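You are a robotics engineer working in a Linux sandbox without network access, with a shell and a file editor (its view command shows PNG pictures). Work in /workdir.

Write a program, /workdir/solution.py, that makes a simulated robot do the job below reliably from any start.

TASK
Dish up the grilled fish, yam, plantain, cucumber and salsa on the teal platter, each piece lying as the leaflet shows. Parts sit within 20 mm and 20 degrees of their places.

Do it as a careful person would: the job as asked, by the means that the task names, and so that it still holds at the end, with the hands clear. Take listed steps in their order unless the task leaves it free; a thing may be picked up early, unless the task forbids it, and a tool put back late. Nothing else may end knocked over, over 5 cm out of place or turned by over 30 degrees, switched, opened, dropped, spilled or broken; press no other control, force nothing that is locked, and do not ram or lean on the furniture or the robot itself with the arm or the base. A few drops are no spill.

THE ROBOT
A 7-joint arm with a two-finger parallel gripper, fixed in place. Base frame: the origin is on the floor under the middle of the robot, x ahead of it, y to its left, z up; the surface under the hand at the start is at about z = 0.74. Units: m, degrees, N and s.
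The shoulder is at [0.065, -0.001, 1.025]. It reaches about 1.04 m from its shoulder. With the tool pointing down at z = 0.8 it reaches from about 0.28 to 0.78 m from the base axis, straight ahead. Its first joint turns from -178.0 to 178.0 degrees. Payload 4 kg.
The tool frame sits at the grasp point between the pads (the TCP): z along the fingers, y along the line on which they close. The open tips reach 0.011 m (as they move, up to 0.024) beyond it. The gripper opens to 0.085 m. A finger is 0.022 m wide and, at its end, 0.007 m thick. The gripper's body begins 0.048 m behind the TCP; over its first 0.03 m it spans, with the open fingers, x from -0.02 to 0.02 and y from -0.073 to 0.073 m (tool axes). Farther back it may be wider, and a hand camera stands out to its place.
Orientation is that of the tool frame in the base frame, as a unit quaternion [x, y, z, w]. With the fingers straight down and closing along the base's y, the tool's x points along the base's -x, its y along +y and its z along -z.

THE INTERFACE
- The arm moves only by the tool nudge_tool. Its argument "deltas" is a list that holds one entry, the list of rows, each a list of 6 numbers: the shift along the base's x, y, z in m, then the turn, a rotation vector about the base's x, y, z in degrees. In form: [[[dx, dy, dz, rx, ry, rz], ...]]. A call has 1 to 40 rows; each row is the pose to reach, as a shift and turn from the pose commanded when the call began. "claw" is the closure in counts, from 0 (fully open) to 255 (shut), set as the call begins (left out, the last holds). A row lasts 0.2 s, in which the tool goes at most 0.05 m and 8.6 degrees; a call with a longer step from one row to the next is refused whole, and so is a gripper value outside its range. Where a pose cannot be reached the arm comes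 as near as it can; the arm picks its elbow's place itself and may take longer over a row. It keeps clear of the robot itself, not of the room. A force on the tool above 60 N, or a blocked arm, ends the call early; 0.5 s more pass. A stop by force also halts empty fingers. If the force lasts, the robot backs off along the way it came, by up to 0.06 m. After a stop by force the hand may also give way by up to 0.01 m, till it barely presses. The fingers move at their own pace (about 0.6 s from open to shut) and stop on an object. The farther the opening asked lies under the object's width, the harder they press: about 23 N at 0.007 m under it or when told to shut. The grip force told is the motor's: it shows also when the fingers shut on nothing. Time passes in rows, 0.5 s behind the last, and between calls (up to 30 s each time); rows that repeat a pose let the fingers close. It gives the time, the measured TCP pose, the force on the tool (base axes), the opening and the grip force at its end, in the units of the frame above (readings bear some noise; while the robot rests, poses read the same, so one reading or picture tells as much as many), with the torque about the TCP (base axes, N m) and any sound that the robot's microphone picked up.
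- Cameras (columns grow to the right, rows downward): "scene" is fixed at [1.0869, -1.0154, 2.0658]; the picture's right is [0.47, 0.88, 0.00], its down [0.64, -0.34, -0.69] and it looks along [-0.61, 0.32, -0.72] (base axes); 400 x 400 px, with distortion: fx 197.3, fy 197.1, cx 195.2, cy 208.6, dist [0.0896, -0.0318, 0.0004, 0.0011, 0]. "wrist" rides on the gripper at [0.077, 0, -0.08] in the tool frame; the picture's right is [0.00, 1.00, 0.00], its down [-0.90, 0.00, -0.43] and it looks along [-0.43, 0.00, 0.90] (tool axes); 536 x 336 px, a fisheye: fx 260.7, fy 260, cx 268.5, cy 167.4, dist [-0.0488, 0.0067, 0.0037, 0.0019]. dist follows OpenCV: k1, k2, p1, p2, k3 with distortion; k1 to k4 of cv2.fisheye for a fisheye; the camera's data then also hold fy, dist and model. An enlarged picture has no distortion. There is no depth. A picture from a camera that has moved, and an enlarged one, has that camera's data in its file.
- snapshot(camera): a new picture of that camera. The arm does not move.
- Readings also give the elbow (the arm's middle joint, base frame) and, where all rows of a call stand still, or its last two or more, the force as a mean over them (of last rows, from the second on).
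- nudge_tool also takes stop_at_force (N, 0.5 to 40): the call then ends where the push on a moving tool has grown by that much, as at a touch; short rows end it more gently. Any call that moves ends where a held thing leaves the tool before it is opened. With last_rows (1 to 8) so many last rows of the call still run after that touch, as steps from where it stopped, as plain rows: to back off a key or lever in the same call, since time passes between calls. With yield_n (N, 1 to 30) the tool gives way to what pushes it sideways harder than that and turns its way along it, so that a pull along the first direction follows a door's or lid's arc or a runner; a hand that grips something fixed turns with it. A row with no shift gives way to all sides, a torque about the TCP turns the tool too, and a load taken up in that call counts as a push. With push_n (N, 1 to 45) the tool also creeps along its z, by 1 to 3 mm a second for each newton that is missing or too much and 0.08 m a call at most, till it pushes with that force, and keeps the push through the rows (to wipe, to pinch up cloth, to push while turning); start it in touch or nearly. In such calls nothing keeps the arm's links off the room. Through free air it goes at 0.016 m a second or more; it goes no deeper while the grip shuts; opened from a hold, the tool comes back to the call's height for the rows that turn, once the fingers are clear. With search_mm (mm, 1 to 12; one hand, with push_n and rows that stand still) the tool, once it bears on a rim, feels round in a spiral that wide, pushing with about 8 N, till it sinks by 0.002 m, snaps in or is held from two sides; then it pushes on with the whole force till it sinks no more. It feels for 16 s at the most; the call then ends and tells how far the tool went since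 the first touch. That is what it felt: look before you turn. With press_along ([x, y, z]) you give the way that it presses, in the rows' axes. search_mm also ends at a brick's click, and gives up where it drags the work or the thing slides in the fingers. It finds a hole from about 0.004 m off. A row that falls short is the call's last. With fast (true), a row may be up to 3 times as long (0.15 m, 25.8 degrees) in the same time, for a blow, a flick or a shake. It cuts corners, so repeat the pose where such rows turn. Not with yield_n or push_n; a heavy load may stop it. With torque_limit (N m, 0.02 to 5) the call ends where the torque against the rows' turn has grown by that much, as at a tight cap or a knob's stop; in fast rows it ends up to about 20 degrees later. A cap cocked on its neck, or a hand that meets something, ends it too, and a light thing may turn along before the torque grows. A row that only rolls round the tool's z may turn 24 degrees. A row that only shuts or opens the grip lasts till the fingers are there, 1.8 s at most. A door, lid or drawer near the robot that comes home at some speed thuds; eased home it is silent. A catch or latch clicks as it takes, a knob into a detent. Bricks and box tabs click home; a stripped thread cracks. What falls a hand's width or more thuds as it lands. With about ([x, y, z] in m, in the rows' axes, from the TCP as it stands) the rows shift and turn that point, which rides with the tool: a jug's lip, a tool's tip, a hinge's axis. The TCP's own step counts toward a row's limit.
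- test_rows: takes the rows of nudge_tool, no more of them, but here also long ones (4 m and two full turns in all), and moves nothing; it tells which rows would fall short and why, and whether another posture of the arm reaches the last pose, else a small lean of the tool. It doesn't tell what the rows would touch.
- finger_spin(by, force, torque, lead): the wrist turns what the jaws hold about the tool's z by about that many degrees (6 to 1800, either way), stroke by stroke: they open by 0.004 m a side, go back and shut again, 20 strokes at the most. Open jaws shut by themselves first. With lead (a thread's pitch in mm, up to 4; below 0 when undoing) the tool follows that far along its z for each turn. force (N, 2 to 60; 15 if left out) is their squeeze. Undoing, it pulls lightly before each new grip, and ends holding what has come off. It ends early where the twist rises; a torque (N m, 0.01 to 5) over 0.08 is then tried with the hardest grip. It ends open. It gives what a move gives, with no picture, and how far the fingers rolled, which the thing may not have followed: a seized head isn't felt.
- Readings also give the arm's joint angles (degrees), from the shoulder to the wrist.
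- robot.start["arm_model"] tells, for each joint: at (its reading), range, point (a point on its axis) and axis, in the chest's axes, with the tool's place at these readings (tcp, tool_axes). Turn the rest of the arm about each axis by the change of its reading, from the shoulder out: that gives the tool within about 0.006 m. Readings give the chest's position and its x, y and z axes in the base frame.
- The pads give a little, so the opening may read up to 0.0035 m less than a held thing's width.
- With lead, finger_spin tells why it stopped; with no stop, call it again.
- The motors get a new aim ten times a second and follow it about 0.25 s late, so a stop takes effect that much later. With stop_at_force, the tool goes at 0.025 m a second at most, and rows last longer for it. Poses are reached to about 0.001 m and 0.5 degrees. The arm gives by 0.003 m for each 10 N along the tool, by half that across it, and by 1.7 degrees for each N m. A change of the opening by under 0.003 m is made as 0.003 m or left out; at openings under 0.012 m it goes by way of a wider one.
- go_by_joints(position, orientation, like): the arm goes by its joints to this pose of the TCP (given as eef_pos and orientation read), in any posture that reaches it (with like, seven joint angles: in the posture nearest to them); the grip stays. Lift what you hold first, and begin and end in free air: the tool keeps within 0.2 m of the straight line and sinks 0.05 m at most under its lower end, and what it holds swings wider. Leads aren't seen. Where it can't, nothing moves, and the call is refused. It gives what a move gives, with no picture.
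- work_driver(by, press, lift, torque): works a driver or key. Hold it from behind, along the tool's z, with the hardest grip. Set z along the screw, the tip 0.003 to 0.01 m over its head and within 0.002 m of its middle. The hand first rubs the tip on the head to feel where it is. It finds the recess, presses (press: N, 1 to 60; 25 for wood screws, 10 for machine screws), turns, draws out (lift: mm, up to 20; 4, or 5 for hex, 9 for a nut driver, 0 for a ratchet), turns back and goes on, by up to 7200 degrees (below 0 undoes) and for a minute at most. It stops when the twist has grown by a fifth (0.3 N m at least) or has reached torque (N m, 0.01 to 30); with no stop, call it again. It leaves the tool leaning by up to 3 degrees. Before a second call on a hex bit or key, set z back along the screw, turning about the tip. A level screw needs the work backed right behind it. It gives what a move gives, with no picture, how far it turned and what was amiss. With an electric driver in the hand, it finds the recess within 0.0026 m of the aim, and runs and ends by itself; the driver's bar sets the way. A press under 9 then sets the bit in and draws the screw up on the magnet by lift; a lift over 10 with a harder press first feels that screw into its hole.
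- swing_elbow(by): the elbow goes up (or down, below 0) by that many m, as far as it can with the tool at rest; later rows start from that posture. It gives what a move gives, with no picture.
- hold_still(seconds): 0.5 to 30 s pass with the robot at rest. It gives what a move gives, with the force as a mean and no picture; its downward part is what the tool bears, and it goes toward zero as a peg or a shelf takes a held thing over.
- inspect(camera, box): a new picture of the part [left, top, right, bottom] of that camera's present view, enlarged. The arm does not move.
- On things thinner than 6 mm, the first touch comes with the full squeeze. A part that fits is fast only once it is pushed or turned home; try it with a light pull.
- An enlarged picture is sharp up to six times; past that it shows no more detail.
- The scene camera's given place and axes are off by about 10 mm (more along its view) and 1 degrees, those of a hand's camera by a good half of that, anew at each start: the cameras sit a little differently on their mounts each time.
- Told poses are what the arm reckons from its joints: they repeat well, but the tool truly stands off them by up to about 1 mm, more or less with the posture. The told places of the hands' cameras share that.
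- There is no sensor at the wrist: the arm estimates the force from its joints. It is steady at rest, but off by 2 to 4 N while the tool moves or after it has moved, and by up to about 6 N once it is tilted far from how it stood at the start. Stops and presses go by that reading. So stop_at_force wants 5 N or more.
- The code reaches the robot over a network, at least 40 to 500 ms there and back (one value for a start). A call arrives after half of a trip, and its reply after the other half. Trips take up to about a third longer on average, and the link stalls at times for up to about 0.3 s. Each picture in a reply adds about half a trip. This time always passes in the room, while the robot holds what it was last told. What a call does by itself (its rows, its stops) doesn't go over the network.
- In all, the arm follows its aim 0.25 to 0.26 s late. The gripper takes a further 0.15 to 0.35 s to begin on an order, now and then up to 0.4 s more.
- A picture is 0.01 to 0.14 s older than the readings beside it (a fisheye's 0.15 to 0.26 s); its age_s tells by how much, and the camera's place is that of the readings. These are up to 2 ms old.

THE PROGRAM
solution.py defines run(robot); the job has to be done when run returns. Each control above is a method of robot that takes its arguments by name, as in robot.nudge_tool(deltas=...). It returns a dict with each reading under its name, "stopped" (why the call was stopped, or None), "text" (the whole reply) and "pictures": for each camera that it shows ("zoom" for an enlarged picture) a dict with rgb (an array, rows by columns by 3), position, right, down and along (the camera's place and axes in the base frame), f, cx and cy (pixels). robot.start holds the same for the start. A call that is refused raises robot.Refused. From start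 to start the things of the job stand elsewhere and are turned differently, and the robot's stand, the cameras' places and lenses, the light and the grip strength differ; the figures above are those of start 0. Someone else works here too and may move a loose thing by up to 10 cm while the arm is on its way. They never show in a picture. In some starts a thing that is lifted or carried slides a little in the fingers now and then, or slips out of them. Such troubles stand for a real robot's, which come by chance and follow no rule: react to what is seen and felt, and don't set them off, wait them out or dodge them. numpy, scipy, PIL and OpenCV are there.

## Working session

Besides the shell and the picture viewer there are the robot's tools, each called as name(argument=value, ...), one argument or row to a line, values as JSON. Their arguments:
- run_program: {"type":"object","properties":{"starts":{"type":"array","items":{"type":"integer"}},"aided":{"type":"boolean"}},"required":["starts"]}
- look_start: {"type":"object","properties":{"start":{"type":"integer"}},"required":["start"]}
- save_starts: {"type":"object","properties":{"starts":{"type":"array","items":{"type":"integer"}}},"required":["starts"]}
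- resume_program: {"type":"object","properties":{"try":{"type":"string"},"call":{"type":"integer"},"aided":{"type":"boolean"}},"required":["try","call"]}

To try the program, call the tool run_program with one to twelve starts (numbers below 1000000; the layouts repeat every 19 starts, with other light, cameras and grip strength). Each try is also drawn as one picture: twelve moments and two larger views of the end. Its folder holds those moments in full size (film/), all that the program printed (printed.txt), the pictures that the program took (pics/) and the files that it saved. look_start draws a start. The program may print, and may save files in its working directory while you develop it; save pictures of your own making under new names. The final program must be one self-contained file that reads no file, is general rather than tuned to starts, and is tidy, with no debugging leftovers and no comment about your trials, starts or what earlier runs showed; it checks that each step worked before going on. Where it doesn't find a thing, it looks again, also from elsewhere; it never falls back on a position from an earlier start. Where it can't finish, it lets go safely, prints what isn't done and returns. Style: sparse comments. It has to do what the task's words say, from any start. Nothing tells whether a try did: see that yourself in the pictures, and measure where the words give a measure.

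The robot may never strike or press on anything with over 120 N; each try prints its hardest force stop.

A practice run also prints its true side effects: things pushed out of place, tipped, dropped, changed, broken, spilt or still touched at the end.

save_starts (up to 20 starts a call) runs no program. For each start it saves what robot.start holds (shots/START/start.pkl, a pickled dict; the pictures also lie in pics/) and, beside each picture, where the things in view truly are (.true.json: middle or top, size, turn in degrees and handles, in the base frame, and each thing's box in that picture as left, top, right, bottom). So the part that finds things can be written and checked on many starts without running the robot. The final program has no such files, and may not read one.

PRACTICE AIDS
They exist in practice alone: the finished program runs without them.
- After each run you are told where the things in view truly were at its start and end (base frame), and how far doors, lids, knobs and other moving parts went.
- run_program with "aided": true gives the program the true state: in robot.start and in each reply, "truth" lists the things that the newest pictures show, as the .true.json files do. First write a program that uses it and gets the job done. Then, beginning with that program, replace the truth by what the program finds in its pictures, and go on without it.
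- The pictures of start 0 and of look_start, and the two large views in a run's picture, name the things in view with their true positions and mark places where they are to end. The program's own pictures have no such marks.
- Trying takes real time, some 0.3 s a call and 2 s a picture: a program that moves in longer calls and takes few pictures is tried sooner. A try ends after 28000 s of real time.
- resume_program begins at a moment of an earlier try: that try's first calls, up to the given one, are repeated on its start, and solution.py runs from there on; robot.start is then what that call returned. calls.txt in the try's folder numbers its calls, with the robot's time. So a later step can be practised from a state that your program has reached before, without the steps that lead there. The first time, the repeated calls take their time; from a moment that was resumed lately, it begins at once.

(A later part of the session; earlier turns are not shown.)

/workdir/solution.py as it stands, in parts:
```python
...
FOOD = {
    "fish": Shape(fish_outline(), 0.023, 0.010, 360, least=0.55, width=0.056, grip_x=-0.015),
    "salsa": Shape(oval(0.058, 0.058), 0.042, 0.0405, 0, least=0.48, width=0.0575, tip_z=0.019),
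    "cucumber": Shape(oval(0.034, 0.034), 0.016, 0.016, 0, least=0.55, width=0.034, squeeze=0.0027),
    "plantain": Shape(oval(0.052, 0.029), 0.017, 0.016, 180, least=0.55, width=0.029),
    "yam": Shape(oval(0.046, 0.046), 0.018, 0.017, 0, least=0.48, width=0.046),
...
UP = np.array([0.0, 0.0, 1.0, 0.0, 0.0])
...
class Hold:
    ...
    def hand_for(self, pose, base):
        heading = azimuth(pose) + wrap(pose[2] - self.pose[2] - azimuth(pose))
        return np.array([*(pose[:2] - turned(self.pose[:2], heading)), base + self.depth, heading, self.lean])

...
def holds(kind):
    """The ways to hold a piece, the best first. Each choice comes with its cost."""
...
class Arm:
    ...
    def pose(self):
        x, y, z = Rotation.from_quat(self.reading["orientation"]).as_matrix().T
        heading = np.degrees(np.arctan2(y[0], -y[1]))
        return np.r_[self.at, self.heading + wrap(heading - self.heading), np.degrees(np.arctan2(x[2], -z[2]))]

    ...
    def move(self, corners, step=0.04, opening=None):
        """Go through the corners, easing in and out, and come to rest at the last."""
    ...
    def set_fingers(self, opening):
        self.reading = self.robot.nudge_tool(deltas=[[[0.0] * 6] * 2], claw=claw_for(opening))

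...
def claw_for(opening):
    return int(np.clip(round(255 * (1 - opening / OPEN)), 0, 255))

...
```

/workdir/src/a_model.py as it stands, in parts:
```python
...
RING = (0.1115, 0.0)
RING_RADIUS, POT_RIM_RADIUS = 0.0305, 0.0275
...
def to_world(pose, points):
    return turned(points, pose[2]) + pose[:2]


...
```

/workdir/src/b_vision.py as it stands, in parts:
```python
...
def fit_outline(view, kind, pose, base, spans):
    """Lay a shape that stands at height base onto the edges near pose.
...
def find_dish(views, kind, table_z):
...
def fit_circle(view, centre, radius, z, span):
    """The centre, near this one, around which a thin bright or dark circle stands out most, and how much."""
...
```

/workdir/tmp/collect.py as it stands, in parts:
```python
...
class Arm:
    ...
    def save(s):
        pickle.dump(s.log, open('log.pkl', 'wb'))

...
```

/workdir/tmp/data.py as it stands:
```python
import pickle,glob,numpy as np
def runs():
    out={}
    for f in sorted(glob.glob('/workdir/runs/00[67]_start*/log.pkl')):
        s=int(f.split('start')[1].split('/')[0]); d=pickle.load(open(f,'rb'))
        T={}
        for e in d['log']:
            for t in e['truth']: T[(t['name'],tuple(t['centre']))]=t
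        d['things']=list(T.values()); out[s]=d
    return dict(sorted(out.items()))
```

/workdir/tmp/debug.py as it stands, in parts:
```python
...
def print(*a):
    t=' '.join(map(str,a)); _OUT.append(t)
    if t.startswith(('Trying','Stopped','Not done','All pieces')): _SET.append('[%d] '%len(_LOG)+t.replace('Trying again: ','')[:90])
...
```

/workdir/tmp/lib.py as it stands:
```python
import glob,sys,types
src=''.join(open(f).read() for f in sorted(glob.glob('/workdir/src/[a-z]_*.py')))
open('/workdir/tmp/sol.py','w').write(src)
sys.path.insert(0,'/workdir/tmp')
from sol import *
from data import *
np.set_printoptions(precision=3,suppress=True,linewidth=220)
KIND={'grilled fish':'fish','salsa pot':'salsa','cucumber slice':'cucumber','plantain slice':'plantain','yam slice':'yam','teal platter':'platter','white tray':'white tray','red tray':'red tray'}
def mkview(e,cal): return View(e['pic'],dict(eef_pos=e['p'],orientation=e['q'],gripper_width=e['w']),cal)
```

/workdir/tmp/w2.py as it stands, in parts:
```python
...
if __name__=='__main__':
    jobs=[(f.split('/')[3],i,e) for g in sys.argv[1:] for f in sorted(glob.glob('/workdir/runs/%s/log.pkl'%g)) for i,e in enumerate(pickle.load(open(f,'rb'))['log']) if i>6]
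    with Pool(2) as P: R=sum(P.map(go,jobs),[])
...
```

run_program(
  starts=[0,3,14,18],
  aided=true,
)

```text
start 0: the program ran to its end; ended at 549 s after 205 calls; force stops 0; side effects: none; picture: runs/015_start0/film.png
truly, at the start (base frame, m): teal platter middle [0.437, 0.373, 0.749], turned -46.0 degrees; grilled fish middle [0.754, 0.236, 0.755], turned -45.0 degrees; grilled fish middle [0.697, 0.179, 0.755], turned -45.0 degrees; yam slice middle [0.287, 0.7, 0.753], turned 42.0 degrees; yam slice middle [0.351, 0.663, 0.753], turned -137.0 degrees; yam slice middle [0.315, 0.865, 0.749], turned -11.0 degrees; plantain slice middle [0.148, 0.642, 0.752], turned 45.0 degrees; plantain slice middle [0.192, 0.598, 0.752], turned 45.0 degrees; plantain slice middle [0.236, 0.554, 0.752], turned 45.0 degrees; plantain slice middle [0.091, 0.573, 0.752], turned -101.0 degrees; plantain slice middle [0.172, 0.521, 0.752], turned -45.0 degrees; cucumber slice middle [0.638, 0.048, 0.752], turned -45.0 degrees; salsa pot middle [0.576, 0.109, 0.765], turned -104.0 degrees; white tray middle [0.218, 0.624, 0.746], turned -45.0 degrees
truly, at the end (base frame, m): teal platter middle [0.437, 0.373, 0.749], turned -46.0 degrees; grilled fish middle [0.364, 0.39, 0.757], turned -46.0 degrees; grilled fish middle [0.42, 0.442, 0.757], turned -47.0 degrees; yam slice middle [0.479, 0.464, 0.755], turned 19.0 degrees; yam slice middle [0.579, 0.361, 0.755], turned -140.0 degrees; yam slice middle [0.529, 0.413, 0.755], turned -36.0 degrees; yam slice middle [0.431, 0.516, 0.755], turned -9.0 degrees; plantain slice middle [0.409, 0.264, 0.754], turned 5.0 degrees; plantain slice middle [0.326, 0.349, 0.754], turned 5.0 degrees;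 plantain slice middle [0.286, 0.391, 0.754], turned 6.0 degrees; plantain slice middle [0.451, 0.221, 0.754], turned -174.0 degrees; plantain slice middle [0.368, 0.306, 0.754], turned -174.0 degrees; cucumber slice middle [0.515, 0.357, 0.754], turned 53.0 degrees; cucumber slice middle [0.448, 0.292, 0.754], turned -71.0 degrees; salsa pot middle [0.514, 0.291, 0.767], turned -100.0 degrees
[53] All pieces lie on the platter as the leaflet shows.
cpu 101 takes 14 TRUE f2/-1 f7/0 s2 c2 c1 p2/0 p3/-1 p2/0 p2/-1 p2/0 y3 y2 y2 y2

start 3: the program ran to its end; ended at 676 s after 217 calls; force stops 0; side effects: none; picture: runs/015_start3/film.png
truly, at the start (base frame, m): teal platter middle [0.402, 0.429, 0.749], turned -46.0 degrees; grilled fish middle [0.679, 0.237, 0.755], turned -47.0 degrees; grilled fish middle [0.621, 0.182, 0.755], turned -47.0 degrees; yam slice middle [0.19, 0.73, 0.753], turned -45.0 degrees; yam slice middle [0.279, 0.645, 0.753], turned -42.0 degrees; yam slice middle [0.141, 0.682, 0.753], turned -45.0 degrees; yam slice middle [0.102, 0.814, 0.749], turned -28.0 degrees; plantain slice middle [0.078, 0.642, 0.752], turned 45.0 degrees; plantain slice middle [0.122, 0.598, 0.752], turned 45.0 degrees; plantain slice middle [0.187, 0.538, 0.752], turned -168.0 degrees; plantain slice middle [0.045, 0.578, 0.752], turned -45.0 degrees; plantain slice middle [0.101, 0.521, 0.752], turned -45.0 degrees; cucumber slice middle [0.557, 0.053, 0.752], turned -47.0 degrees; salsa pot middle [0.477, 0.129, 0.765], turned 78.0 degrees; white tray middle [0.147, 0.624, 0.746], turned -45.0 degrees; fish platter leaflet middle [0.573, 0.64, 0.873], turned -47.0 degrees
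truly, at the end (base frame, m): teal platter middle [0.402, 0.429, 0.749], turned -46.0 degrees; grilled fish middle [0.334, 0.446, 0.757], turned -46.0 degrees; grilled fish middle [0.388, 0.5, 0.757], turned -46.0 degrees; yam slice middle [0.446, 0.52, 0.755], turned -81.0 degrees; yam slice middle [0.544, 0.418, 0.755], turned -9.0 degrees; yam slice middle [0.396, 0.57, 0.755], turned -81.0 degrees; yam slice middle [0.496, 0.468, 0.755], turned -44.0 degrees; plantain slice middle [0.375, 0.32, 0.754], turned 7.0 degrees; plantain slice middle [0.252, 0.447, 0.754], turned 4.0 degrees; plantain slice middle [0.418, 0.277, 0.754], turned 5.0 degrees; plantain slice middle [0.294, 0.405, 0.754], turned 7.0 degrees; plantain slice middle [0.335, 0.363, 0.754], turned 6.0 degrees; cucumber slice middle [0.483, 0.412, 0.754], turned 38.0 degrees; cucumber slice middle [0.414, 0.348, 0.754], turned -63.0 degrees; salsa pot middle [0.481, 0.348, 0.767], turned 83.0 degrees
[55] All pieces lie on the platter as the leaflet shows.
cpu 120 takes 15 TRUE f6/0 f4/0 s2 c3 c1 p2/-2 p1/1 p1/0 p1/1 p2/-1 y2 y3 y3 y3

start 14: the program ran to its end; ended at 66 s after 19 calls; force stops 0; side effects: none; picture: runs/015_start14/film.png
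truly, at the start (base frame, m): teal platter middle [0.428, -0.152, 0.749], turned -92.0 degrees; grilled fish middle [0.55, -0.466, 0.755], turned -90.0 degrees; grilled fish middle [0.47, -0.466, 0.755], turned -90.0 degrees; yam slice middle [0.512, 0.217, 0.753], turned 51.0 degrees; yam slice middle [0.674, 0.14, 0.749], turned -149.0 degrees; yam slice middle [0.678, 0.334, 0.749], turned -50.0 degrees; yam slice middle [0.482, 0.142, 0.753], turned -90.0 degrees; plantain slice middle [0.409, 0.249, 0.752], turned 0.0 degrees; plantain slice middle [0.331, 0.241, 0.752], turned -57.0 degrees; plantain slice middle [0.409, 0.125, 0.752], turned 0.0 degrees; plantain slice middle [0.273, 0.079, 0.748], turned 83.0 degrees; plantain slice middle [0.34, 0.147, 0.752], turned -90.0 degrees; cucumber slice middle [0.397, -0.517, 0.752], turned -90.0 degrees; cucumber slice middle [0.335, -0.517, 0.752], turned -90.0 degrees; salsa pot middle [0.361, -0.441, 0.765], turned -123.0 degrees; white tray middle [0.445, 0.187, 0.746], turned -90.0 degrees
truly, at the end (base frame, m): teal platter middle [0.428, -0.152, 0.749], turned -92.0 degrees; grilled fish middle [0.55, -0.466, 0.755], turned -90.0 degrees; grilled fish middle [0.47, -0.466, 0.755], turned -90.0 degrees; yam slice middle [0.674, 0.14, 0.749], turned -149.0 degrees; yam slice middle [0.678, 0.334, 0.749], turned -50.0 degrees; plantain slice middle [0.331, 0.241, 0.752], turned -57.0 degrees; salsa pot middle [0.361, -0.441, 0.765], turned -123.0 degrees
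[6] Stopped: the arm stopped short (None)
[7] Not done: 2 x fish, 1 x salsa, 2 x cucumber, 5 x plantain, 4 x yam not in place
cpu 7 takes 0 TRUE f374/2 f383/2 s188 c? c? p272/-17 p331/-17 p390/-17 p449/-17 p508/-17 y241 y301 y365 y432

start 18: the program ran to its end; ended at 974 s after 345 calls; force stops 0; side effects: dish fish0 broken; picture: runs/015_start18/film.png
truly, at the start (base frame, m): teal platter middle [0.492, 0.334, 0.749], turned -131.0 degrees; grilled fish middle [0.816, 0.172, 0.755], turned -44.0 degrees; grilled fish middle [0.76, 0.114, 0.755], turned -44.0 degrees; yam slice middle [0.403, 0.746, 0.749], turned -148.0 degrees; yam slice middle [0.429, 0.588, 0.753], turned -89.0 degrees; yam slice middle [0.283, 0.611, 0.753], turned -45.0 degrees; yam slice middle [0.219, 0.68, 0.749], turned 70.0 degrees; plantain slice middle [0.219, 0.571, 0.752], turned 45.0 degrees; plantain slice middle [0.288, 0.508, 0.752], turned 107.0 degrees; plantain slice middle [0.229, 0.372, 0.748], turned 144.0 degrees; plantain slice middle [0.186, 0.507, 0.752], turned -45.0 degrees; plantain slice middle [0.274, 0.425, 0.752], turned 8.0 degrees; salsa pot middle [0.645, 0.098, 0.765], turned 81.0 degrees; white tray middle [0.289, 0.553, 0.746], turned -45.0 degrees
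truly, at the end (base frame, m): teal platter middle [0.492, 0.334, 0.749], turned -131.0 degrees; grilled fish middle [0.505, 0.405, 0.757], turned -131.0 degrees; grilled fish middle [0.562, 0.354, 0.757], turned -131.0 degrees; yam slice middle [0.541, 0.244, 0.755], turned 131.0 degrees; yam slice middle [0.494, 0.191, 0.755], turned -130.0 degrees; yam slice middle [0.632, 0.351, 0.755], turned 23.0 degrees; yam slice middle [0.587, 0.296, 0.755], turned 58.0 degrees; plantain slice middle [0.46, 0.442, 0.754], turned 101.0 degrees; plantain slice middle [0.499, 0.486, 0.754], turned 99.0 degrees; plantain slice middle [0.343, 0.309, 0.754], turned -81.0 degrees; plantain slice middle [0.421, 0.397, 0.754], turned -79.0 degrees; plantain slice middle [0.382, 0.353, 0.754], turned 100.0 degrees; cucumber slice middle [0.485, 0.253, 0.754], turned -35.0 degrees; cucumber slice middle [0.414, 0.316, 0.754], turned 15.0 degrees; salsa pot middle [0.419, 0.25, 0.767], turned 79.0 degrees
[16] the arm stopped short (stopped in row 1: the held thing left the tool; the commanded pose 
[17] search
[77] the yam isn't where it was
[82] the yam isn't where it was
[84] the yam isn't where it was
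[89] the yam isn't where it was
[91] the yam isn't where it was
[93] the yam isn't where it was
[95] the yam isn't where it was
[97] the yam isn't where it was
[106] All pieces lie on the platter as the leaflet shows.
cpu 214 takes 17 TRUE f6/0 f3/0 s0 c1 c1 p1/-2 p2/0 p1/0 p2/-1 p2/-2 y3 y5 y4 y3
```

```bash
cd /workdir; tail -12 runs/015_start14/dbg.txt | cut -c1-250; echo; sed -n '/^TAKE/,$p' runs/015_start18/dbg.txt | cut -c1-200 | head -60; grep -n -A42 'view 7[56]' runs/015_start18/dbg.txt | cut -c1-200 | head -60
```

```text
 locate platter False None False
 locate platter False None False
 locate platter False None False
 locate platter False None False
 locate platter False None False
 locate platter False None False
 SHORT [ 0.0095  0.3602  1.1402 94.1435 30.936 ] [ -0.1762   0.4293   1.14   118.818   31.    ] [29.6, -24.3, -41.2, 108.6, -30.3, 62.4, 29.5] None
Stopped: the arm stopped short (None)
Not done: 2 x fish, 1 x salsa, 2 x cucumber, 5 x plantain, 4 x yam not in place

TAKE t=105 fish [  0.7612   0.1132 316.4022] cost 4.5 hold [ -0.015   0.    180.   ] 0 0.0 hand [  0.7503   0.1236   0.768  136.4022   0.    ] open 0.0660
 lower True [0.3042 0.0355 0.2837] False
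 held w0.0541 F5.1
 lower True [-0.0238  0.3873  0.9837] False
 letgo F5.6 w0.0541 [ 0.5719  0.3661  0.77   48.6698  0.0472]
 view 11 n=14 f1/-0
 view 12 n=14 c0 f1/0
TAKE t=141 fish [  0.8167   0.1712 316.2424] cost 14.2 hold [0.0186 0.     0.    ] 24 2.5 hand [  0.8033   0.1841   0.7727 -43.7576  24.    ] open 0.0700
 lower True [ 0.4398 -0.3504 -0.2481] False
 held w0.0500 F2.3
 lower True [0.2349 0.2523 0.7519] False
 letgo F1.9 w0.0500 [  0.7484   0.1279   0.7725 -43.3038  23.9815]
 view 14 n=14 c0 c1 f1/1
 view 15 n=14 c0 s1 f0/-1
TAKE t=178 fish [  0.7614   0.115  314.8044] cost 5.0 hold [ -0.0166   0.     180.    ] -6 1.5 hand [  0.7497   0.1267   0.7711 134.8044  -6.    ] open 0.0760
 lower True [-0.0407 -0.3487 -0.3557] False
 held w0.0439 F14.6
 SHORT [  0.7496   0.1261   0.7762 134.6625  -5.7914] [ 0.5153  0.4179  0.8131 48.4846 -6.    ] [8.2, 68.2, -14.4, 41.5, 19.8, 69.1, 114.5] stopped in row 1: the held thing left the tool; the commande
Trying again: the arm stopped short (stopped in row 1: the held thing left the tool; the commanded pose is now the measured one)
 view 16 n=13 c0 c0 s1
SEARCH 13 14
 view 17 n=13 c0 c1 s1
 view 18 n=13 f1/-0 p2/-1 p2/2 p2/1 y2 s1 y1
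 view 19 n=13 p2/2 p2/-1 p1/-0 y2 p2/1 y1 y1 f1/-0 p1/-3
 view 20 n=13 c0 c1 s1
 view 21 n=14 p1/-0 p1/-3 p2/1 p2/-1 p2/2 f1/-0 c675
 view 22 n=14 y1 y2 y1
 view 23 n=13 p1/-0 p2/1 p2/-1 p1/-3 y2 p2/2 GONE cucumber[0.1377 0.348  0.    ]
 view 24 n=14 y182 y1
 SHORT [ -0.0572   0.3615   0.985  109.8908  24.103 ] [ -0.0746   0.3219   0.9855 112.69    24.    ] [40.9, 1.9, -65.9, 123.8, 0.6, 31.4, 3.1] None
 view 25 n=14 y443 GONE yam[0.063  0.7741 0.    ]
 view 26 n=15 p2/-1 p2/2 p1/-3 p1/-0 s1 c529
 view 27 n=15 y1
 view 28 n=15 c0 f1/-0 p1/-3
 view 29 n=15 s1
 view 30 n=15 s1
 view 31 n=15 
 view 32 n=15 c0 c1 s1
 view 33 n=14 f1/-0 p1/-0 p1/-3 GONE cucumber[0.251  0.2543 0.    ]
 view 34 n=14 p2/1 p2/2 p2/-1 y2 y1 p1/-0 y1
 view 35 n=14 c0 c1 s1 f1/-0
 view 36 n=15 p1/-0 p2/-1 p1/-3 p2/2 p2/1 y2 y1 c?
 view 37 n=15 p2/1 y2 y0 y1 y1 p2/-1
 view 38 n=15 p2/1 p2/-1 p1/-0 p1/-3 y1 y2 y334 GONE cucumber[0.0915 0.421  0.    ]
 view 39 n=16 c? y1 y208 GONE yam[-0.2226  0.7174  0.    ]
 view 40 n=17 c? y504 GONE yam[0.097  0.3333 0.    ]
 view 41 n=17 y649 GONE cucumber[-0.255  0.372  0.   ]
 view 42 n=17 f1/-0 p1/-3
 view 43 n=17 f1/-0 y1 y1
 view 44 n=17 c0 c2 s1
 dish white tray 45 0.20 0.34 False
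 view 45 n=18 c0 c0 s1 f1/-0 f3/0
 view 46 n=18 s1 c1 f3/0
TAKE t=392 fish [  0.7634   0.1154 316.4022] cost 5.0 hold [ -0.0166   0.     180.    ] -6 1.5 hand [  0.7514   0.1268   0.7711 136.4022  -6.    ] open 0.0760
 lower True [-0.4162  0.3581 -0.5557] False
 held w0.0462 F3.3
 lower True [0.0737 0.0544 0.6443] False
 letgo F3.0 w0.0462 [ 0.5154  0.418   0.7727 48.4415 -5.8631]
 view 48 n=18 y2 f2/0
 view 49 n=18 c0 c1 s1
154: view 75 n=18 c1 p1/-0 p1/-1 p1/-0 p1/-2 f1/-0 f1/-1
155: view 76 n=18 c? GONE yam[-0.191  0.439  0.   ]
156-Trying again: the yam isn't where it was
157- view 77 n=18 y456 y538 GONE cucumber[-0.2646  0.4949  0.    ] cucumber[-0.0149  0.7346  0.    ]
158- view 78 n=18 y2 y1 y1
159-TAKE t=736 yam [0.2813 0.6114 0.    ] cost 0.8 hold [0. 0. 0.] 0 0.0 hand [ 0.2813  0.6114  0.7699 70.      0.    ] open 0.0660
160- lower True [-0.0558 -0.3009 -0.146 ] False
161- held w0.0462 F21.6
162- lower True [-0.0714 -0.2325  0.854 ] False
163- letgo F21.1 w0.0462 [  0.634    0.3512   0.7718 138.526   -0.1332]
164- view 80 n=18 y1 c2 c2 f1/-0
165- view 81 n=16  GONE yam[-0.2131  0.5337  0.    ] yam[-0.2768  0.47    0.    ]
166-Trying again: the yam isn't where it was
167- view 82 n=18 c? y456
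168- view 83 n=18 c781 c796 GONE cucumber[-0.2952  0.5549  0.    ] yam[-0.2332  0.6194  0.    ]
169-Trying again: the yam isn't where it was
170- view 84 n=17 y470 y529 GONE cucumber[-0.2652  0.7011  0.    ] cucumber[-0.3002  0.6668  0.    ] yam[-0.2459  0.7377  0.    ]
171- view 85 n=17 y1
172-TAKE t=793 yam [0.2176 0.6799 0.    ] cost 1.9 hold [0. 0. 0.] 0 0.0 hand [  0.2176   0.6799   0.7659 130.       0.    ] open 0.0660
173- lower True [-0.3515  0.0738  0.154 ] False
174- held w0.0469 F20.7
175- lower True [ 0.1889 -0.1693  1.054 ] False
176- letgo F20.6 w0.0469 [  0.5872   0.2981   0.772  118.3084  -0.1967]
177- view 87 n=17 y1 c1 y1 c1 f1/-0 s1 p1/2
178- view 88 n=15  GONE yam[-0.2506  0.6943  0.    ] yam[-0.3078  0.6353  0.    ]
179-Trying again: the yam isn't where it was
180- view 89 n=17 y713 c?
181- view 90 n=15  GONE yam[-0.3079  0.6923  0.    ] cucumber[-0.3709  0.6293  0.    ]
182-Trying again: the yam isn't where it was
183- view 91 n=17 y694 c642
184- view 92 n=17 c? GONE yam[0.0508 0.8023 0.    ]
185-Trying again: the yam isn't where it was
186- view 93 n=17 y374 GONE cucumber[0.0389 0.813  0.    ]
187- view 94 n=17 c? GONE yam[0.0302 0.778  0.    ]
188-Trying again: the yam isn't where it was
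189- view 95 n=17 y393 y455 GONE cucumber[0.0194 0.8102 0.    ] yam[-0.2905  0.7135  0.    ]
190- view 96 n=17 c? c? GONE yam[0.0128 0.7959 0.    ] yam[-0.0514  0.7319  0.    ]
191-Trying again: the yam isn't where it was
192- view 97 n=16 c? GONE cucumber[-0.1022  0.744   0.    ] cucumber[-0.0649  0.7818  0.    ]
193- view 98 n=16 y1
194-TAKE t=894 yam [0.4019 0.7464 0.    ] cost 2.7 hold [0.0065 0.     0.    ] 24 1.7 hand [ 0.3997  0.7403  0.7685 70.     24.    ] open 0.0660
195- lower True [-0.2936  0.2475 -0.6109] False
196- held w0.0469 F21.0
197- lower True [-0.0603  0.392   0.9891] False
```

```bash
cd /workdir/tmp; cat > vw.py <<'E'
# python vw.py RUN i j k ... : montage of logged views
import sys,pickle,numpy as np,cv2
from PIL import Image
L=pickle.load(open('/workdir/runs/%s/log.pkl'%sys.argv[1],'rb'))['log']; T=[]
for i in map(int,sys.argv[2:]):
    im=np.ascontiguousarray(L[i]['pic']['rgb'][...,:3]).copy(); cv2.putText(im,str(i),(4,24),0,.8,(255,0,255),2); T.append(im)
n=2 if len(T)<=4 else 3
while len(T)%n: T.append(T[0]*0)
Image.fromarray(np.vstack([np.hstack(T[i:i+n]) for i in range(0,len(T),n)])).save('/workdir/tmp/l.png')
E
python vw.py 015_start18 12 13 14 15 16 24; cp l.png s.png; python vw.py 015_start14 0 1 2 3; sed -n 30,56p ../runs/015_start18/calls.txt | tr '\n' ';'
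```

```text
30 129.5 s nudge_tool;31 131.9 s nudge_tool;32 132.1 s snapshot;33 140.7 s nudge_tool;34 140.8 s snapshot;35 147.0 s nudge_tool;36 149.9 s nudge_tool;37 152.1 s nudge_tool;38 153.6 s nudge_tool;39 156.4 s nudge_tool;40 156.6 s snapshot;41 159.2 s nudge_tool;42 161.9 s nudge_tool;43 163.3 s nudge_tool;44 165.2 s nudge_tool;45 167.7 s nudge_tool;46 167.8 s snapshot;47 175.7 s nudge_tool;48 177.8 s nudge_tool;49 177.9 s snapshot;50 181.5 s nudge_tool;51 184.4 s nudge_tool;52 185.9 s nudge_tool;53 187.4 s nudge_tool;54 188.5 s nudge_tool;55 190.6 s nudge_tool;56 193.4 s nudge_tool;
```

View /workdir/tmp/s.png

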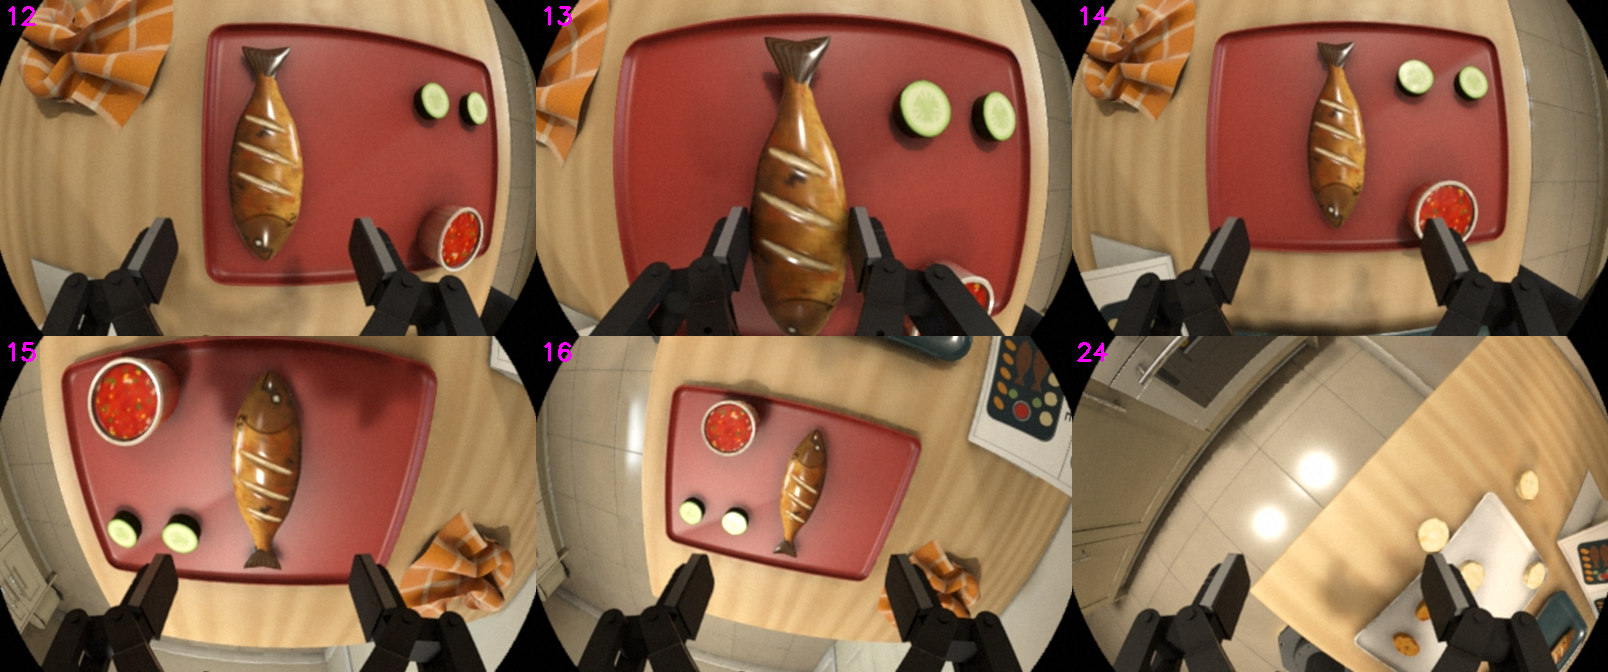

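View /workdir/tmp/l.png

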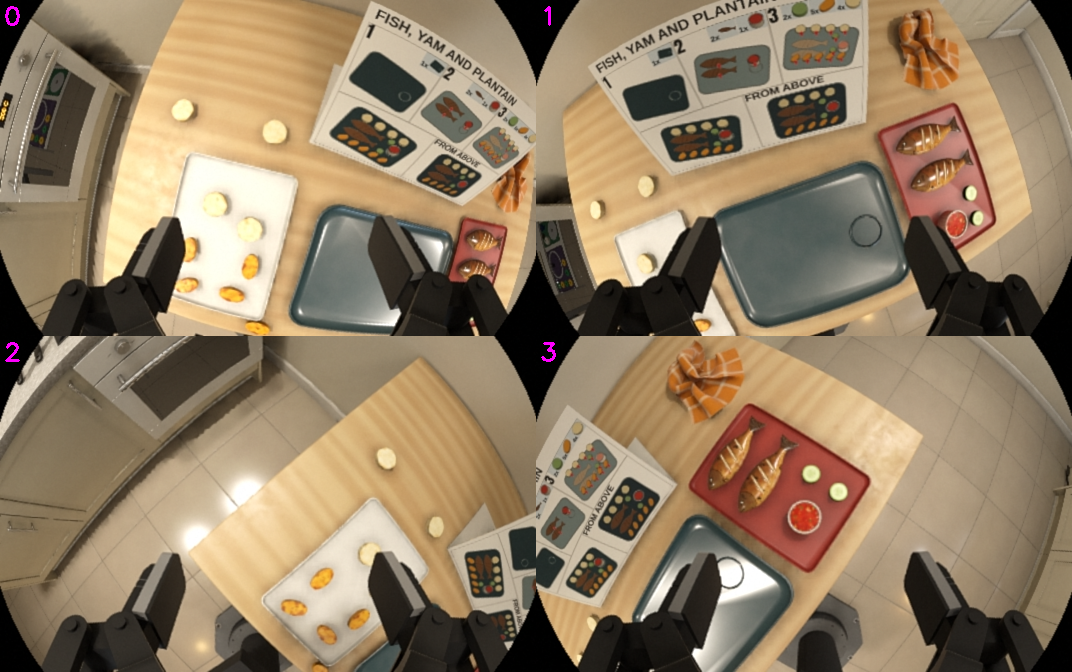

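```bash
cd /workdir/tmp; cat > t.py <<'E'
from lib import *
L=pickle.load(open('/workdir/runs/015_start18/log.pkl','rb'))['log']
for i in (10,11,12,13,14,15,16,45,46,47,48):
    print(i,[ (t['centre'],t['size'],t['yaw'],t['tilt'],t['foot_top_z']) for t in L[i]['truth'] if 'grilled' in t['name']], L[i]['w'])
L=pickle.load(open('/workdir/runs/015_start14/log.pkl','rb'))['log']
V=[mkview(e,np.zeros(6)) for e in L]
for n in (1,2,4,6):
    views=V[:n]; kind='platter'
    rough,score=find_dish(views,kind,.74)
    fits=[(fit_outline(view,kind,rough,.74,(0.018,0.005,0.0015)),view) for view in views]
    (pose,edges,share),view=max(fits,key=lambda fit: fit[0][1]*fit[0][2]**2)
    print(rough,score,pose,edges,share,[fit_circle(view,to_world(pose,side*np.array(RING)),RING_RADIUS,.746,.008) for side in (1,-1)])
print([t for t in L[1]['truth'] if 'teal' in t['name']])
E
python t.py
```

```text
10 [([0.816, 0.172, 0.755], [0.175, 0.057, 0.023], -44.0, 0, [0.744, 0.767]), ([0.562, 0.354, 0.788], [0.175, 0.057, 0.023], -131.0, 1, [0.776, 0.801])] 0.0541
11 [([0.816, 0.172, 0.755], [0.175, 0.057, 0.023], -44.0, 0, [0.744, 0.767]), ([0.562, 0.354, 0.757], [0.175, 0.057, 0.023], -131.0, 0, [0.746, 0.769])] 0.0853
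12 [([0.816, 0.172, 0.755], [0.175, 0.057, 0.023], -44.0, 0, [0.744, 0.767]), ([0.562, 0.354, 0.757], [0.175, 0.057, 0.023], -131.0, 0, [0.746, 0.769])] 0.0853
13 [([0.76, 0.115, 0.77], [0.175, 0.057, 0.023], -44.0, 1, [0.758, 0.782]), ([0.562, 0.354, 0.757], [0.175, 0.057, 0.023], -131.0, 0, [0.746, 0.769])] 0.0496
14 [([0.761, 0.115, 0.755], [0.175, 0.057, 0.023], -44.0, 0, [0.744, 0.767]), ([0.562, 0.354, 0.757], [0.175, 0.057, 0.023], -131.0, 0, [0.746, 0.769])] 0.0853
15 [([0.761, 0.115, 0.755], [0.175, 0.057, 0.023], -44.0, 0, [0.744, 0.767]), ([0.562, 0.354, 0.757], [0.175, 0.057, 0.023], -131.0, 0, [0.746, 0.769])] 0.0853
16 [([0.76, 0.115, 0.755], [0.175, 0.057, 0.023], -44.0, 0, [0.744, 0.767]), ([0.562, 0.354, 0.757], [0.175, 0.057, 0.023], -131.0, 0, [0.746, 0.769])] 0.0853
45 [([0.76, 0.115, 0.755], [0.175, 0.057, 0.023], -44.0, 0, [0.744, 0.767]), ([0.562, 0.354, 0.757], [0.175, 0.057, 0.023], -131.0, 0, [0.746, 0.769])] 0.0853
46 [([0.76, 0.115, 0.755], [0.175, 0.057, 0.023], -44.0, 0, [0.744, 0.767]), ([0.562, 0.354, 0.757], [0.175, 0.057, 0.023], -131.0, 0, [0.746, 0.769])] 0.0853
47 [([0.505, 0.406, 0.798], [0.175, 0.057, 0.023], -131.0, 1, [0.785, 0.81]), ([0.562, 0.354, 0.757], [0.175, 0.057, 0.023], -131.0, 0, [0.746, 0.769])] 0.0462
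48 [([0.505, 0.405, 0.757], [0.175, 0.057, 0.023], -131.0, 0, [0.746, 0.769]), ([0.562, 0.354, 0.757], [0.175, 0.057, 0.023], -131.0, 0, [0.746, 0.769])] 0.0853
[ 0.433 -0.159 87.   ] 0.358609676361084 [ 0.431 -0.156 88.246] 0.6502471578320514 0.3979591836734694 [(array([ 0.435, -0.051]), np.float32(-0.0018808466)), (array([ 0.428, -0.267]), 0.0)]
[ 0.431 -0.154 87.   ] 0.6187499761581421 [ 0.429 -0.155 87.762] 0.6527440037621324 0.47959183673469385 [(array([ 0.434, -0.046]), np.float32(0.0011479497)), (array([ 0.424, -0.267]), np.float32(0.6748814))]
[ 0.43  -0.157 87.   ] 0.7145832777023315 [ 0.429 -0.155 87.588] 0.6450575514547189 0.4897959183673469 [(array([ 0.433, -0.046]), np.float32(0.0009834494)), (array([ 0.424, -0.267]), np.float32(0.6742746))]
[ 0.428 -0.153 87.   ] 0.7123512029647827 [ 0.429 -0.155 87.554] 0.666655927807339 0.46938775510204084 [(array([ 0.434, -0.047]), np.float32(0.0010670897)), (array([ 0.424, -0.267]), np.float32(0.67577136))]
[{'name': 'teal platter', 'centre': [0.428, -0.152, 0.749], 'size': [0.36, 0.27, 0.018], 'yaw': -92.0, 'tilt': 0, 'foot_top_z': [0.74, 0.758]}]
```

```bash
cd /workdir; cat src/[a-z]_*.py > solution.py; cat >> solution.py <<'E'

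def run(robot):
    arm=Arm(robot); print(arm.pose, arm.opening)
    def st(o):
        arm.set_fingers(o/1000); r=arm.reading
        print('%.1f>%.1f@%.1f'%(o,arm.opening*1e3,r['gripper_force']),np.round(r['ft_force'],1),np.round((arm.at-p0)*1e3,1))
    p0=arm.at
    for o in (61,57.5,54,62,52.5,62,54,62,51,62,54): st(o)
    r=robot.snapshot(camera='wrist'); print([t for t in r['truth'] if 'grilled' in t['name']])
E
```

```text
(no output)
```

resume_program(
  try="015_start18",
  call=36,
  aided=true,
)

```text
start 18: the program ran to its end; ended at 166 s after 12 calls; force stops 0; side effects: dish fish0 broken; picture: runs/016_start18/film.png
truly, at the start (base frame, m): teal platter middle [0.492, 0.334, 0.749], turned -131.0 degrees; grilled fish middle [0.816, 0.172, 0.755], turned -44.0 degrees; grilled fish middle [0.76, 0.114, 0.755], turned -44.0 degrees; yam slice middle [0.403, 0.746, 0.749], turned -148.0 degrees; yam slice middle [0.429, 0.588, 0.753], turned -89.0 degrees; yam slice middle [0.283, 0.611, 0.753], turned -45.0 degrees; yam slice middle [0.219, 0.68, 0.749], turned 70.0 degrees; plantain slice middle [0.219, 0.571, 0.752], turned 45.0 degrees; plantain slice middle [0.288, 0.508, 0.752], turned 107.0 degrees; plantain slice middle [0.229, 0.372, 0.748], turned 144.0 degrees; plantain slice middle [0.186, 0.507, 0.752], turned -45.0 degrees; plantain slice middle [0.274, 0.425, 0.752], turned 8.0 degrees; salsa pot middle [0.645, 0.098, 0.765], turned 81.0 degrees; white tray middle [0.289, 0.553, 0.746], turned -45.0 degrees
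truly, at the end (base frame, m): teal platter middle [0.492, 0.334, 0.749], turned -131.0 degrees; grilled fish middle [0.815, 0.171, 0.755], turned -44.0 degrees; grilled fish middle [0.562, 0.354, 0.757], turned -131.0 degrees; cucumber slice middle [0.747, 0.026, 0.752], turned -44.0 degrees; cucumber slice middle [0.704, -0.019, 0.752], turned -44.0 degrees; salsa pot middle [0.645, 0.098, 0.765], turned 81.0 degrees; red tray middle [0.744, 0.095, 0.746], turned -44.0 degrees; orange napkin middle [1.053, 0.24, 0.759], its own corners [[1.072, 0.309, 0.758], [1.181, 0.246, 0.761], [1.123, 0.141, 0.741], [0.924, 0.26, 0.741]], 38% lying open; fish platter leaflet middle [0.713, 0.565, 0.873], turned -44.0 degrees
[  0.8036       0.1837       0.7726     -43.84502853  24.39309717] 0.0704
61.0>61.2@0.2 [0.6 0.8 0.6] [0.  0.  0.3]
57.5>57.1@0.1 [0.3 0.8 0.6] [0.  0.1 0.3]
54.0>53.0@0.0 [1.1 0.7 0.5] [0.  0.7 0. ]
62.0>61.5@0.1 [0.8 0.6 0.1] [-0.1  0.7 -0.3]
52.5>52.7@0.2 [0.8 0.7 0. ] [-0.1  0.6 -0.3]
62.0>61.5@0.1 [0.8 0.6 0.1] [-0.1  0.6 -0.3]
54.0>53.7@0.1 [0.8 0.6 0.1] [-0.1  0.6 -0.4]
62.0>61.5@0.1 [0.8 0.6 0.1] [-0.1  0.6 -0.3]
51.0>51.7@2.1 [0.6 0.6 0.4] [-0.2  0.7 -0.2]
62.0>62.6@0.2 [0.8 0.7 0.1] [-0.2  0.6 -0.2]
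54.0>54.4@0.1 [0.8 0.6 0.1] [-0.2  0.6 -0.2]
[{'name': 'grilled fish', 'centre': [0.815, 0.171, 0.755], 'size': [0.175, 0.057, 0.023], 'yaw': -44.0, 'tilt': 0, 'foot_top_z': [0.744, 0.767]}, {'name': 'grilled fish', 'centre': [0.562, 0.354, 0.757], 'size': [0.175, 0.057, 0.023], 'yaw': -131.0, 'tilt': 0, 'foot_top_z': [0.746, 0.769]}]
```

```bash
cd /workdir; cat src/[a-z]_*.py > solution.py; cat >> solution.py <<'E'

def run(robot):
    from PIL import Image
    arm=Arm(robot); print(arm.pose, arm.opening)
    def st(o):
        arm.set_fingers(o/1000); r=arm.reading
        print('%.1f>%.1f@%.1f'%(o,arm.opening*1e3,r['gripper_force']),np.round(r['ft_force'],1),np.round((arm.at-p0)*1e3,1))
    p0=arm.at
    def pic(n): Image.fromarray(robot.inspect(camera='wrist',box=[168,130,368,330])['pictures']['zoom']['rgb']).save(n)
    pic('a.png')
    for o in (61,57.5): st(o)
    pic('b.png')
E
```

```text
(no output)
```

resume_program(
  try="015_start18",
  call=36,
)

```text
start 18: the program ran to its end; ended at 153 s after 4 calls; force stops 0; side effects: none; picture: runs/017_start18/film.png
truly, at the start (base frame, m): teal platter middle [0.492, 0.334, 0.749], turned -131.0 degrees; grilled fish middle [0.816, 0.172, 0.755], turned -44.0 degrees; grilled fish middle [0.76, 0.114, 0.755], turned -44.0 degrees; yam slice middle [0.403, 0.746, 0.749], turned -148.0 degrees; yam slice middle [0.429, 0.588, 0.753], turned -89.0 degrees; yam slice middle [0.283, 0.611, 0.753], turned -45.0 degrees; yam slice middle [0.219, 0.68, 0.749], turned 70.0 degrees; plantain slice middle [0.219, 0.571, 0.752], turned 45.0 degrees; plantain slice middle [0.288, 0.508, 0.752], turned 107.0 degrees; plantain slice middle [0.229, 0.372, 0.748], turned 144.0 degrees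; plantain slice middle [0.186, 0.507, 0.752], turned -45.0 degrees; plantain slice middle [0.274, 0.425, 0.752], turned 8.0 degrees; salsa pot middle [0.645, 0.098, 0.765], turned 81.0 degrees; white tray middle [0.289, 0.553, 0.746], turned -45.0 degrees
truly, at the end (base frame, m): teal platter middle [0.492, 0.334, 0.749], turned -131.0 degrees; grilled fish middle [0.815, 0.172, 0.755], turned -44.0 degrees; grilled fish middle [0.562, 0.354, 0.757], turned -131.0 degrees; cucumber slice middle [0.747, 0.026, 0.752], turned -44.0 degrees; cucumber slice middle [0.704, -0.019, 0.752], turned -44.0 degrees; salsa pot middle [0.645, 0.098, 0.765], turned 81.0 degrees; red tray middle [0.744, 0.095, 0.746], turned -44.0 degrees; orange napkin middle [1.053, 0.24, 0.759], its own corners [[1.072, 0.309, 0.758], [1.181, 0.246, 0.761], [1.123, 0.141, 0.741], [0.924, 0.26, 0.741]], 38% lying open; fish platter leaflet middle [0.713, 0.565, 0.873], turned -44.0 degrees
[  0.8036       0.1837       0.7726     -43.84502853  24.39309717] 0.0704
61.0>61.2@0.0 [0.6 1.6 0.8] [0.1 0.7 0.2]
57.5>57.1@0.0 [0.6 1.6 0.9] [0.  0.7 0.1]
```

```bash
cd /workdir/runs/017_start18; python -c "
from PIL import Image; import numpy as np
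Image.fromarray(np.hstack([np.array(Image.open(n))[...,:3] for n in ('a.png','b.png')])).save('/workdir/tmp/l.png')"
```

```text
(no output)
```

View /workdir/tmp/l.png

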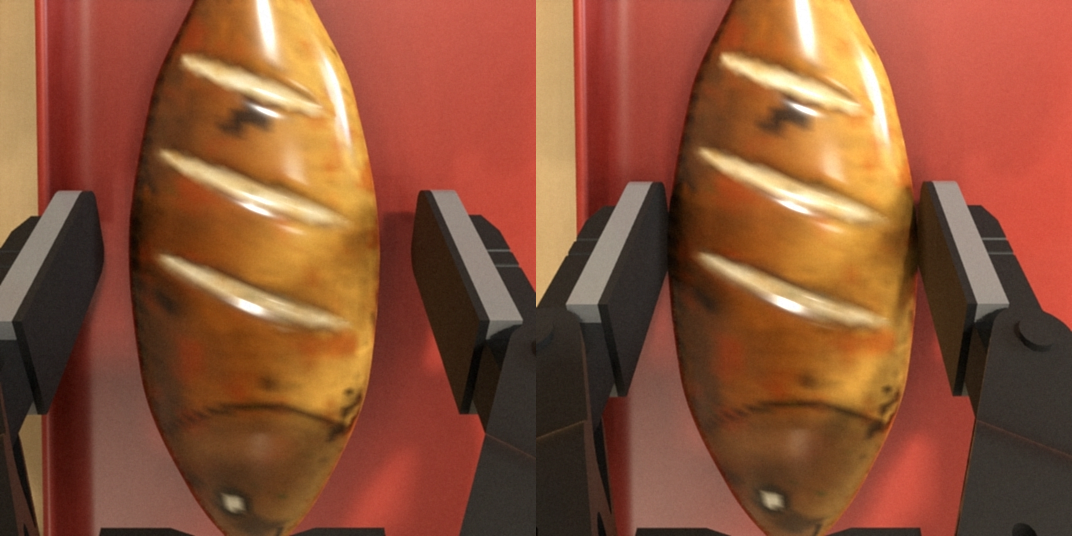

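```bash
cd /workdir; cat src/[a-z]_*.py > solution.py; cat >> solution.py <<'E'

def fishhand(pose,base,lean,rise,turn=0):
    FOOD['fish'].tip_z=0.004+rise
    h=[h for h in holds('fish') if h.lean==lean and h.pose[2]==turn][0]
    return h.hand_for(np.array(pose),base)
def run(robot):
    arm=Arm(robot)
    def st(o):
        arm.set_fingers(o/1000); r=arm.reading
        return '%.1f>%.1f@%.1f'%(o,arm.opening*1e3,r['gripper_force'])
    def tests(pose,base,cases,turn=0):
        h=fishhand(pose,base,*cases[0][:2],turn); arm.move([arm.pose+.06*UP,h+.06*UP])
        for lean,rise,asks in cases:
            h=fishhand(pose,base,lean,rise,turn); arm.move([arm.pose+.006*UP,h+.006*UP,h],.01); out=[]
            for a in asks:
                out.append(st(a)); f=arm.reading['gripper_force']; ft=np.round(arm.reading['ft_force'],1); st(66)
            print(lean,rise,*out,ft)
            if f<1.5: break
    tests([.8155,.172,-44],.744,[(24,-.003,[54.5,53]),(24,-.002,[54.5,53]),(24,0,[54.5,53]),(24,.002,[54.5,53])])
    tests([.562,.354,-131],.746,[(l,r,[52.5]) for r in (-.002,0,.002,.004) for l in (0,-6,6,12,18,24,30)],180)
E
```

```text
(no output)
```

resume_program(
  try="015_start18",
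  call=36,
)

```text
start 18: the program ran to its end; ended at 177 s after 10 calls; force stops 0; side effects: dish fish0 broken; dish fish1 broken; picture: runs/018_start18/film.png
truly, at the start (base frame, m): teal platter middle [0.492, 0.334, 0.749], turned -131.0 degrees; grilled fish middle [0.816, 0.172, 0.755], turned -44.0 degrees; grilled fish middle [0.76, 0.114, 0.755], turned -44.0 degrees; yam slice middle [0.403, 0.746, 0.749], turned -148.0 degrees; yam slice middle [0.429, 0.588, 0.753], turned -89.0 degrees; yam slice middle [0.283, 0.611, 0.753], turned -45.0 degrees; yam slice middle [0.219, 0.68, 0.749], turned 70.0 degrees; plantain slice middle [0.219, 0.571, 0.752], turned 45.0 degrees; plantain slice middle [0.288, 0.508, 0.752], turned 107.0 degrees; plantain slice middle [0.229, 0.372, 0.748], turned 144.0 degrees; plantain slice middle [0.186, 0.507, 0.752], turned -45.0 degrees; plantain slice middle [0.274, 0.425, 0.752], turned 8.0 degrees; salsa pot middle [0.645, 0.098, 0.765], turned 81.0 degrees; white tray middle [0.289, 0.553, 0.746], turned -45.0 degrees
truly, at the end (base frame, m): teal platter middle [0.492, 0.334, 0.749], turned -131.0 degrees; grilled fish middle [0.815, 0.171, 0.755], turned -44.0 degrees; grilled fish middle [0.562, 0.354, 0.757], turned -131.0 degrees; plantain slice middle [0.288, 0.508, 0.752], turned 107.0 degrees; plantain slice middle [0.186, 0.507, 0.752], turned -45.0 degrees; plantain slice middle [0.274, 0.425, 0.752], turned 8.0 degrees; cucumber slice middle [0.747, 0.026, 0.752], turned -44.0 degrees; cucumber slice middle [0.704, -0.019, 0.752], turned -44.0 degrees; salsa pot middle [0.645, 0.098, 0.765], turned 81.0 degrees; fish platter leaflet middle [0.713, 0.565, 0.873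], turned -44.0 degrees; red tray middle [0.744, 0.095, 0.746], turned -44.0 degrees; white tray middle [0.289, 0.553, 0.746], turned -45.0 degrees
24 -0.003 54.5>55.1@2.6 53.0>52.7@0.0 [-0.7  0.6  1.2]
0 -0.002 52.5>52.7@0.1 [-0.2  0.6  0.1]
```

```bash
cd /workdir; cat src/[a-z]_*.py > solution.py; cat >> solution.py <<'E'

def run(robot):
    arm=Arm(robot)
    r=robot.test_rows(deltas=[[[0,0,0.001,0,0,0]]]); print(list(r))
    def f(r): return '%.1f@%.1f'%(r['gripper_width']*1e3,r['gripper_force'])
    sg=1
    for step in (3.3,4.5,6,9,14,22):
        out=[]
        for rep in range(5):
            arm.set_fingers((54.5+step)/1000); a=arm.reading; sg=-sg
            r=robot.nudge_tool(deltas=[[[0,0,0.002*sg,0,0,0]]],claw=claw_for(.0545))
            r2=robot.hold_still(seconds=0.5)
            out.append('%.1f>%s(%.2f)>%.1f'%(a['gripper_width']*1e3,f(r),r['time']-a['time'],r2['gripper_width']*1e3))
        print(step,*out)
    for rep in range(3):
        out=[]; arm.set_fingers(.076)
        for o in (52.5,49.2,45.9,42.6):
            t=arm.reading['time']; arm.set_fingers(o/1000); out.append('%.1f>%s(%.2f)'%(o,f(arm.reading),arm.reading['time']-t))
        print(*out)
E
```

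```text
(no output)
```

resume_program(
  try="015_start18",
  call=1,
)

```text
start 18: the program ran to its end; ended at 143 s after 106 calls; force stops 0; side effects: none; picture: runs/019_start18/film.png
truly, at the start (base frame, m): teal platter middle [0.492, 0.334, 0.749], turned -131.0 degrees; grilled fish middle [0.816, 0.172, 0.755], turned -44.0 degrees; grilled fish middle [0.76, 0.114, 0.755], turned -44.0 degrees; yam slice middle [0.403, 0.746, 0.749], turned -148.0 degrees; yam slice middle [0.429, 0.588, 0.753], turned -89.0 degrees; yam slice middle [0.283, 0.611, 0.753], turned -45.0 degrees; yam slice middle [0.219, 0.68, 0.749], turned 70.0 degrees; plantain slice middle [0.219, 0.571, 0.752], turned 45.0 degrees; plantain slice middle [0.288, 0.508, 0.752], turned 107.0 degrees; plantain slice middle [0.229, 0.372, 0.748], turned 144.0 degrees; plantain slice middle [0.186, 0.507, 0.752], turned -45.0 degrees; plantain slice middle [0.274, 0.425, 0.752], turned 8.0 degrees; salsa pot middle [0.645, 0.098, 0.765], turned 81.0 degrees; white tray middle [0.289, 0.553, 0.746], turned -45.0 degrees
truly, at the end (base frame, m): teal platter middle [0.492, 0.334, 0.749], turned -131.0 degrees; grilled fish middle [0.816, 0.172, 0.755], turned -44.0 degrees; grilled fish middle [0.76, 0.114, 0.755], turned -44.0 degrees; yam slice middle [0.403, 0.746, 0.749], turned -148.0 degrees; yam slice middle [0.429, 0.588, 0.753], turned -89.0 degrees; yam slice middle [0.283, 0.611, 0.753], turned -45.0 degrees; yam slice middle [0.219, 0.68, 0.749], turned 70.0 degrees; plantain slice middle [0.219, 0.571, 0.752], turned 45.0 degrees; plantain slice middle [0.288, 0.508, 0.752], turned 107.0 degrees; plantain slice middle [0.229, 0.372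, 0.748], turned 144.0 degrees; plantain slice middle [0.186, 0.507, 0.752], turned -45.0 degrees; plantain slice middle [0.274, 0.425, 0.752], turned 8.0 degrees; salsa pot middle [0.645, 0.098, 0.765], turned 81.0 degrees; white tray middle [0.289, 0.553, 0.746], turned -45.0 degrees
['stopped', 'text', 'every row is in reach', 'pictures']
3.3 58.1>54.1@0.1(1.40)>54.1 58.1>54.1@0.0(1.40)>54.1 58.1>54.1@0.1(1.40)>54.1 58.1>54.1@0.0(1.40)>54.1 58.1>54.1@0.0(1.40)>54.1
4.5 59.2>54.1@0.0(1.40)>54.1 59.2>54.1@0.0(1.40)>54.1 59.2>54.1@0.0(1.40)>54.1 59.2>54.1@0.0(1.40)>54.1 59.2>54.1@0.1(1.30)>54.1
6 59.8>54.1@0.1(1.30)>54.1 59.8>54.1@0.1(1.30)>54.1 59.8>54.1@0.1(1.30)>54.1 59.8>54.1@0.1(1.30)>54.1 59.8>54.1@0.0(1.40)>54.1
9 63.2>54.1@0.1(1.40)>54.1 63.2>54.1@0.1(1.40)>54.1 63.2>54.1@0.0(1.40)>54.1 63.2>54.1@0.1(1.40)>54.1 63.2>54.4@0.0(1.40)>54.4
14 68.3>54.4@0.1(1.40)>54.4 68.3>54.4@0.0(1.40)>54.4 68.3>54.1@0.1(1.40)>54.1 68.3>54.1@0.1(1.40)>54.1 68.0>54.1@0.0(1.30)>54.1
22 76.5>54.1@0.1(1.30)>54.1 76.2>54.1@0.1(1.30)>54.1 76.2>54.1@0.1(1.30)>54.1 76.2>54.1@0.0(1.30)>54.1 76.2>54.1@0.1(1.30)>54.1
52.5>52.0@0.1(1.60) 49.2>49.3@0.1(1.10) 45.9>45.9@0.0(1.60) 42.6>42.2@0.1(1.00)
52.5>52.0@0.0(1.70) 49.2>49.3@0.1(1.50) 45.9>45.9@0.0(1.60) 42.6>42.2@0.0(1.50)
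52.5>52.0@0.0(1.70) 49.2>49.3@0.1(1.00) 45.9>45.9@0.1(1.10) 42.6>42.2@0.0(1.10)
```

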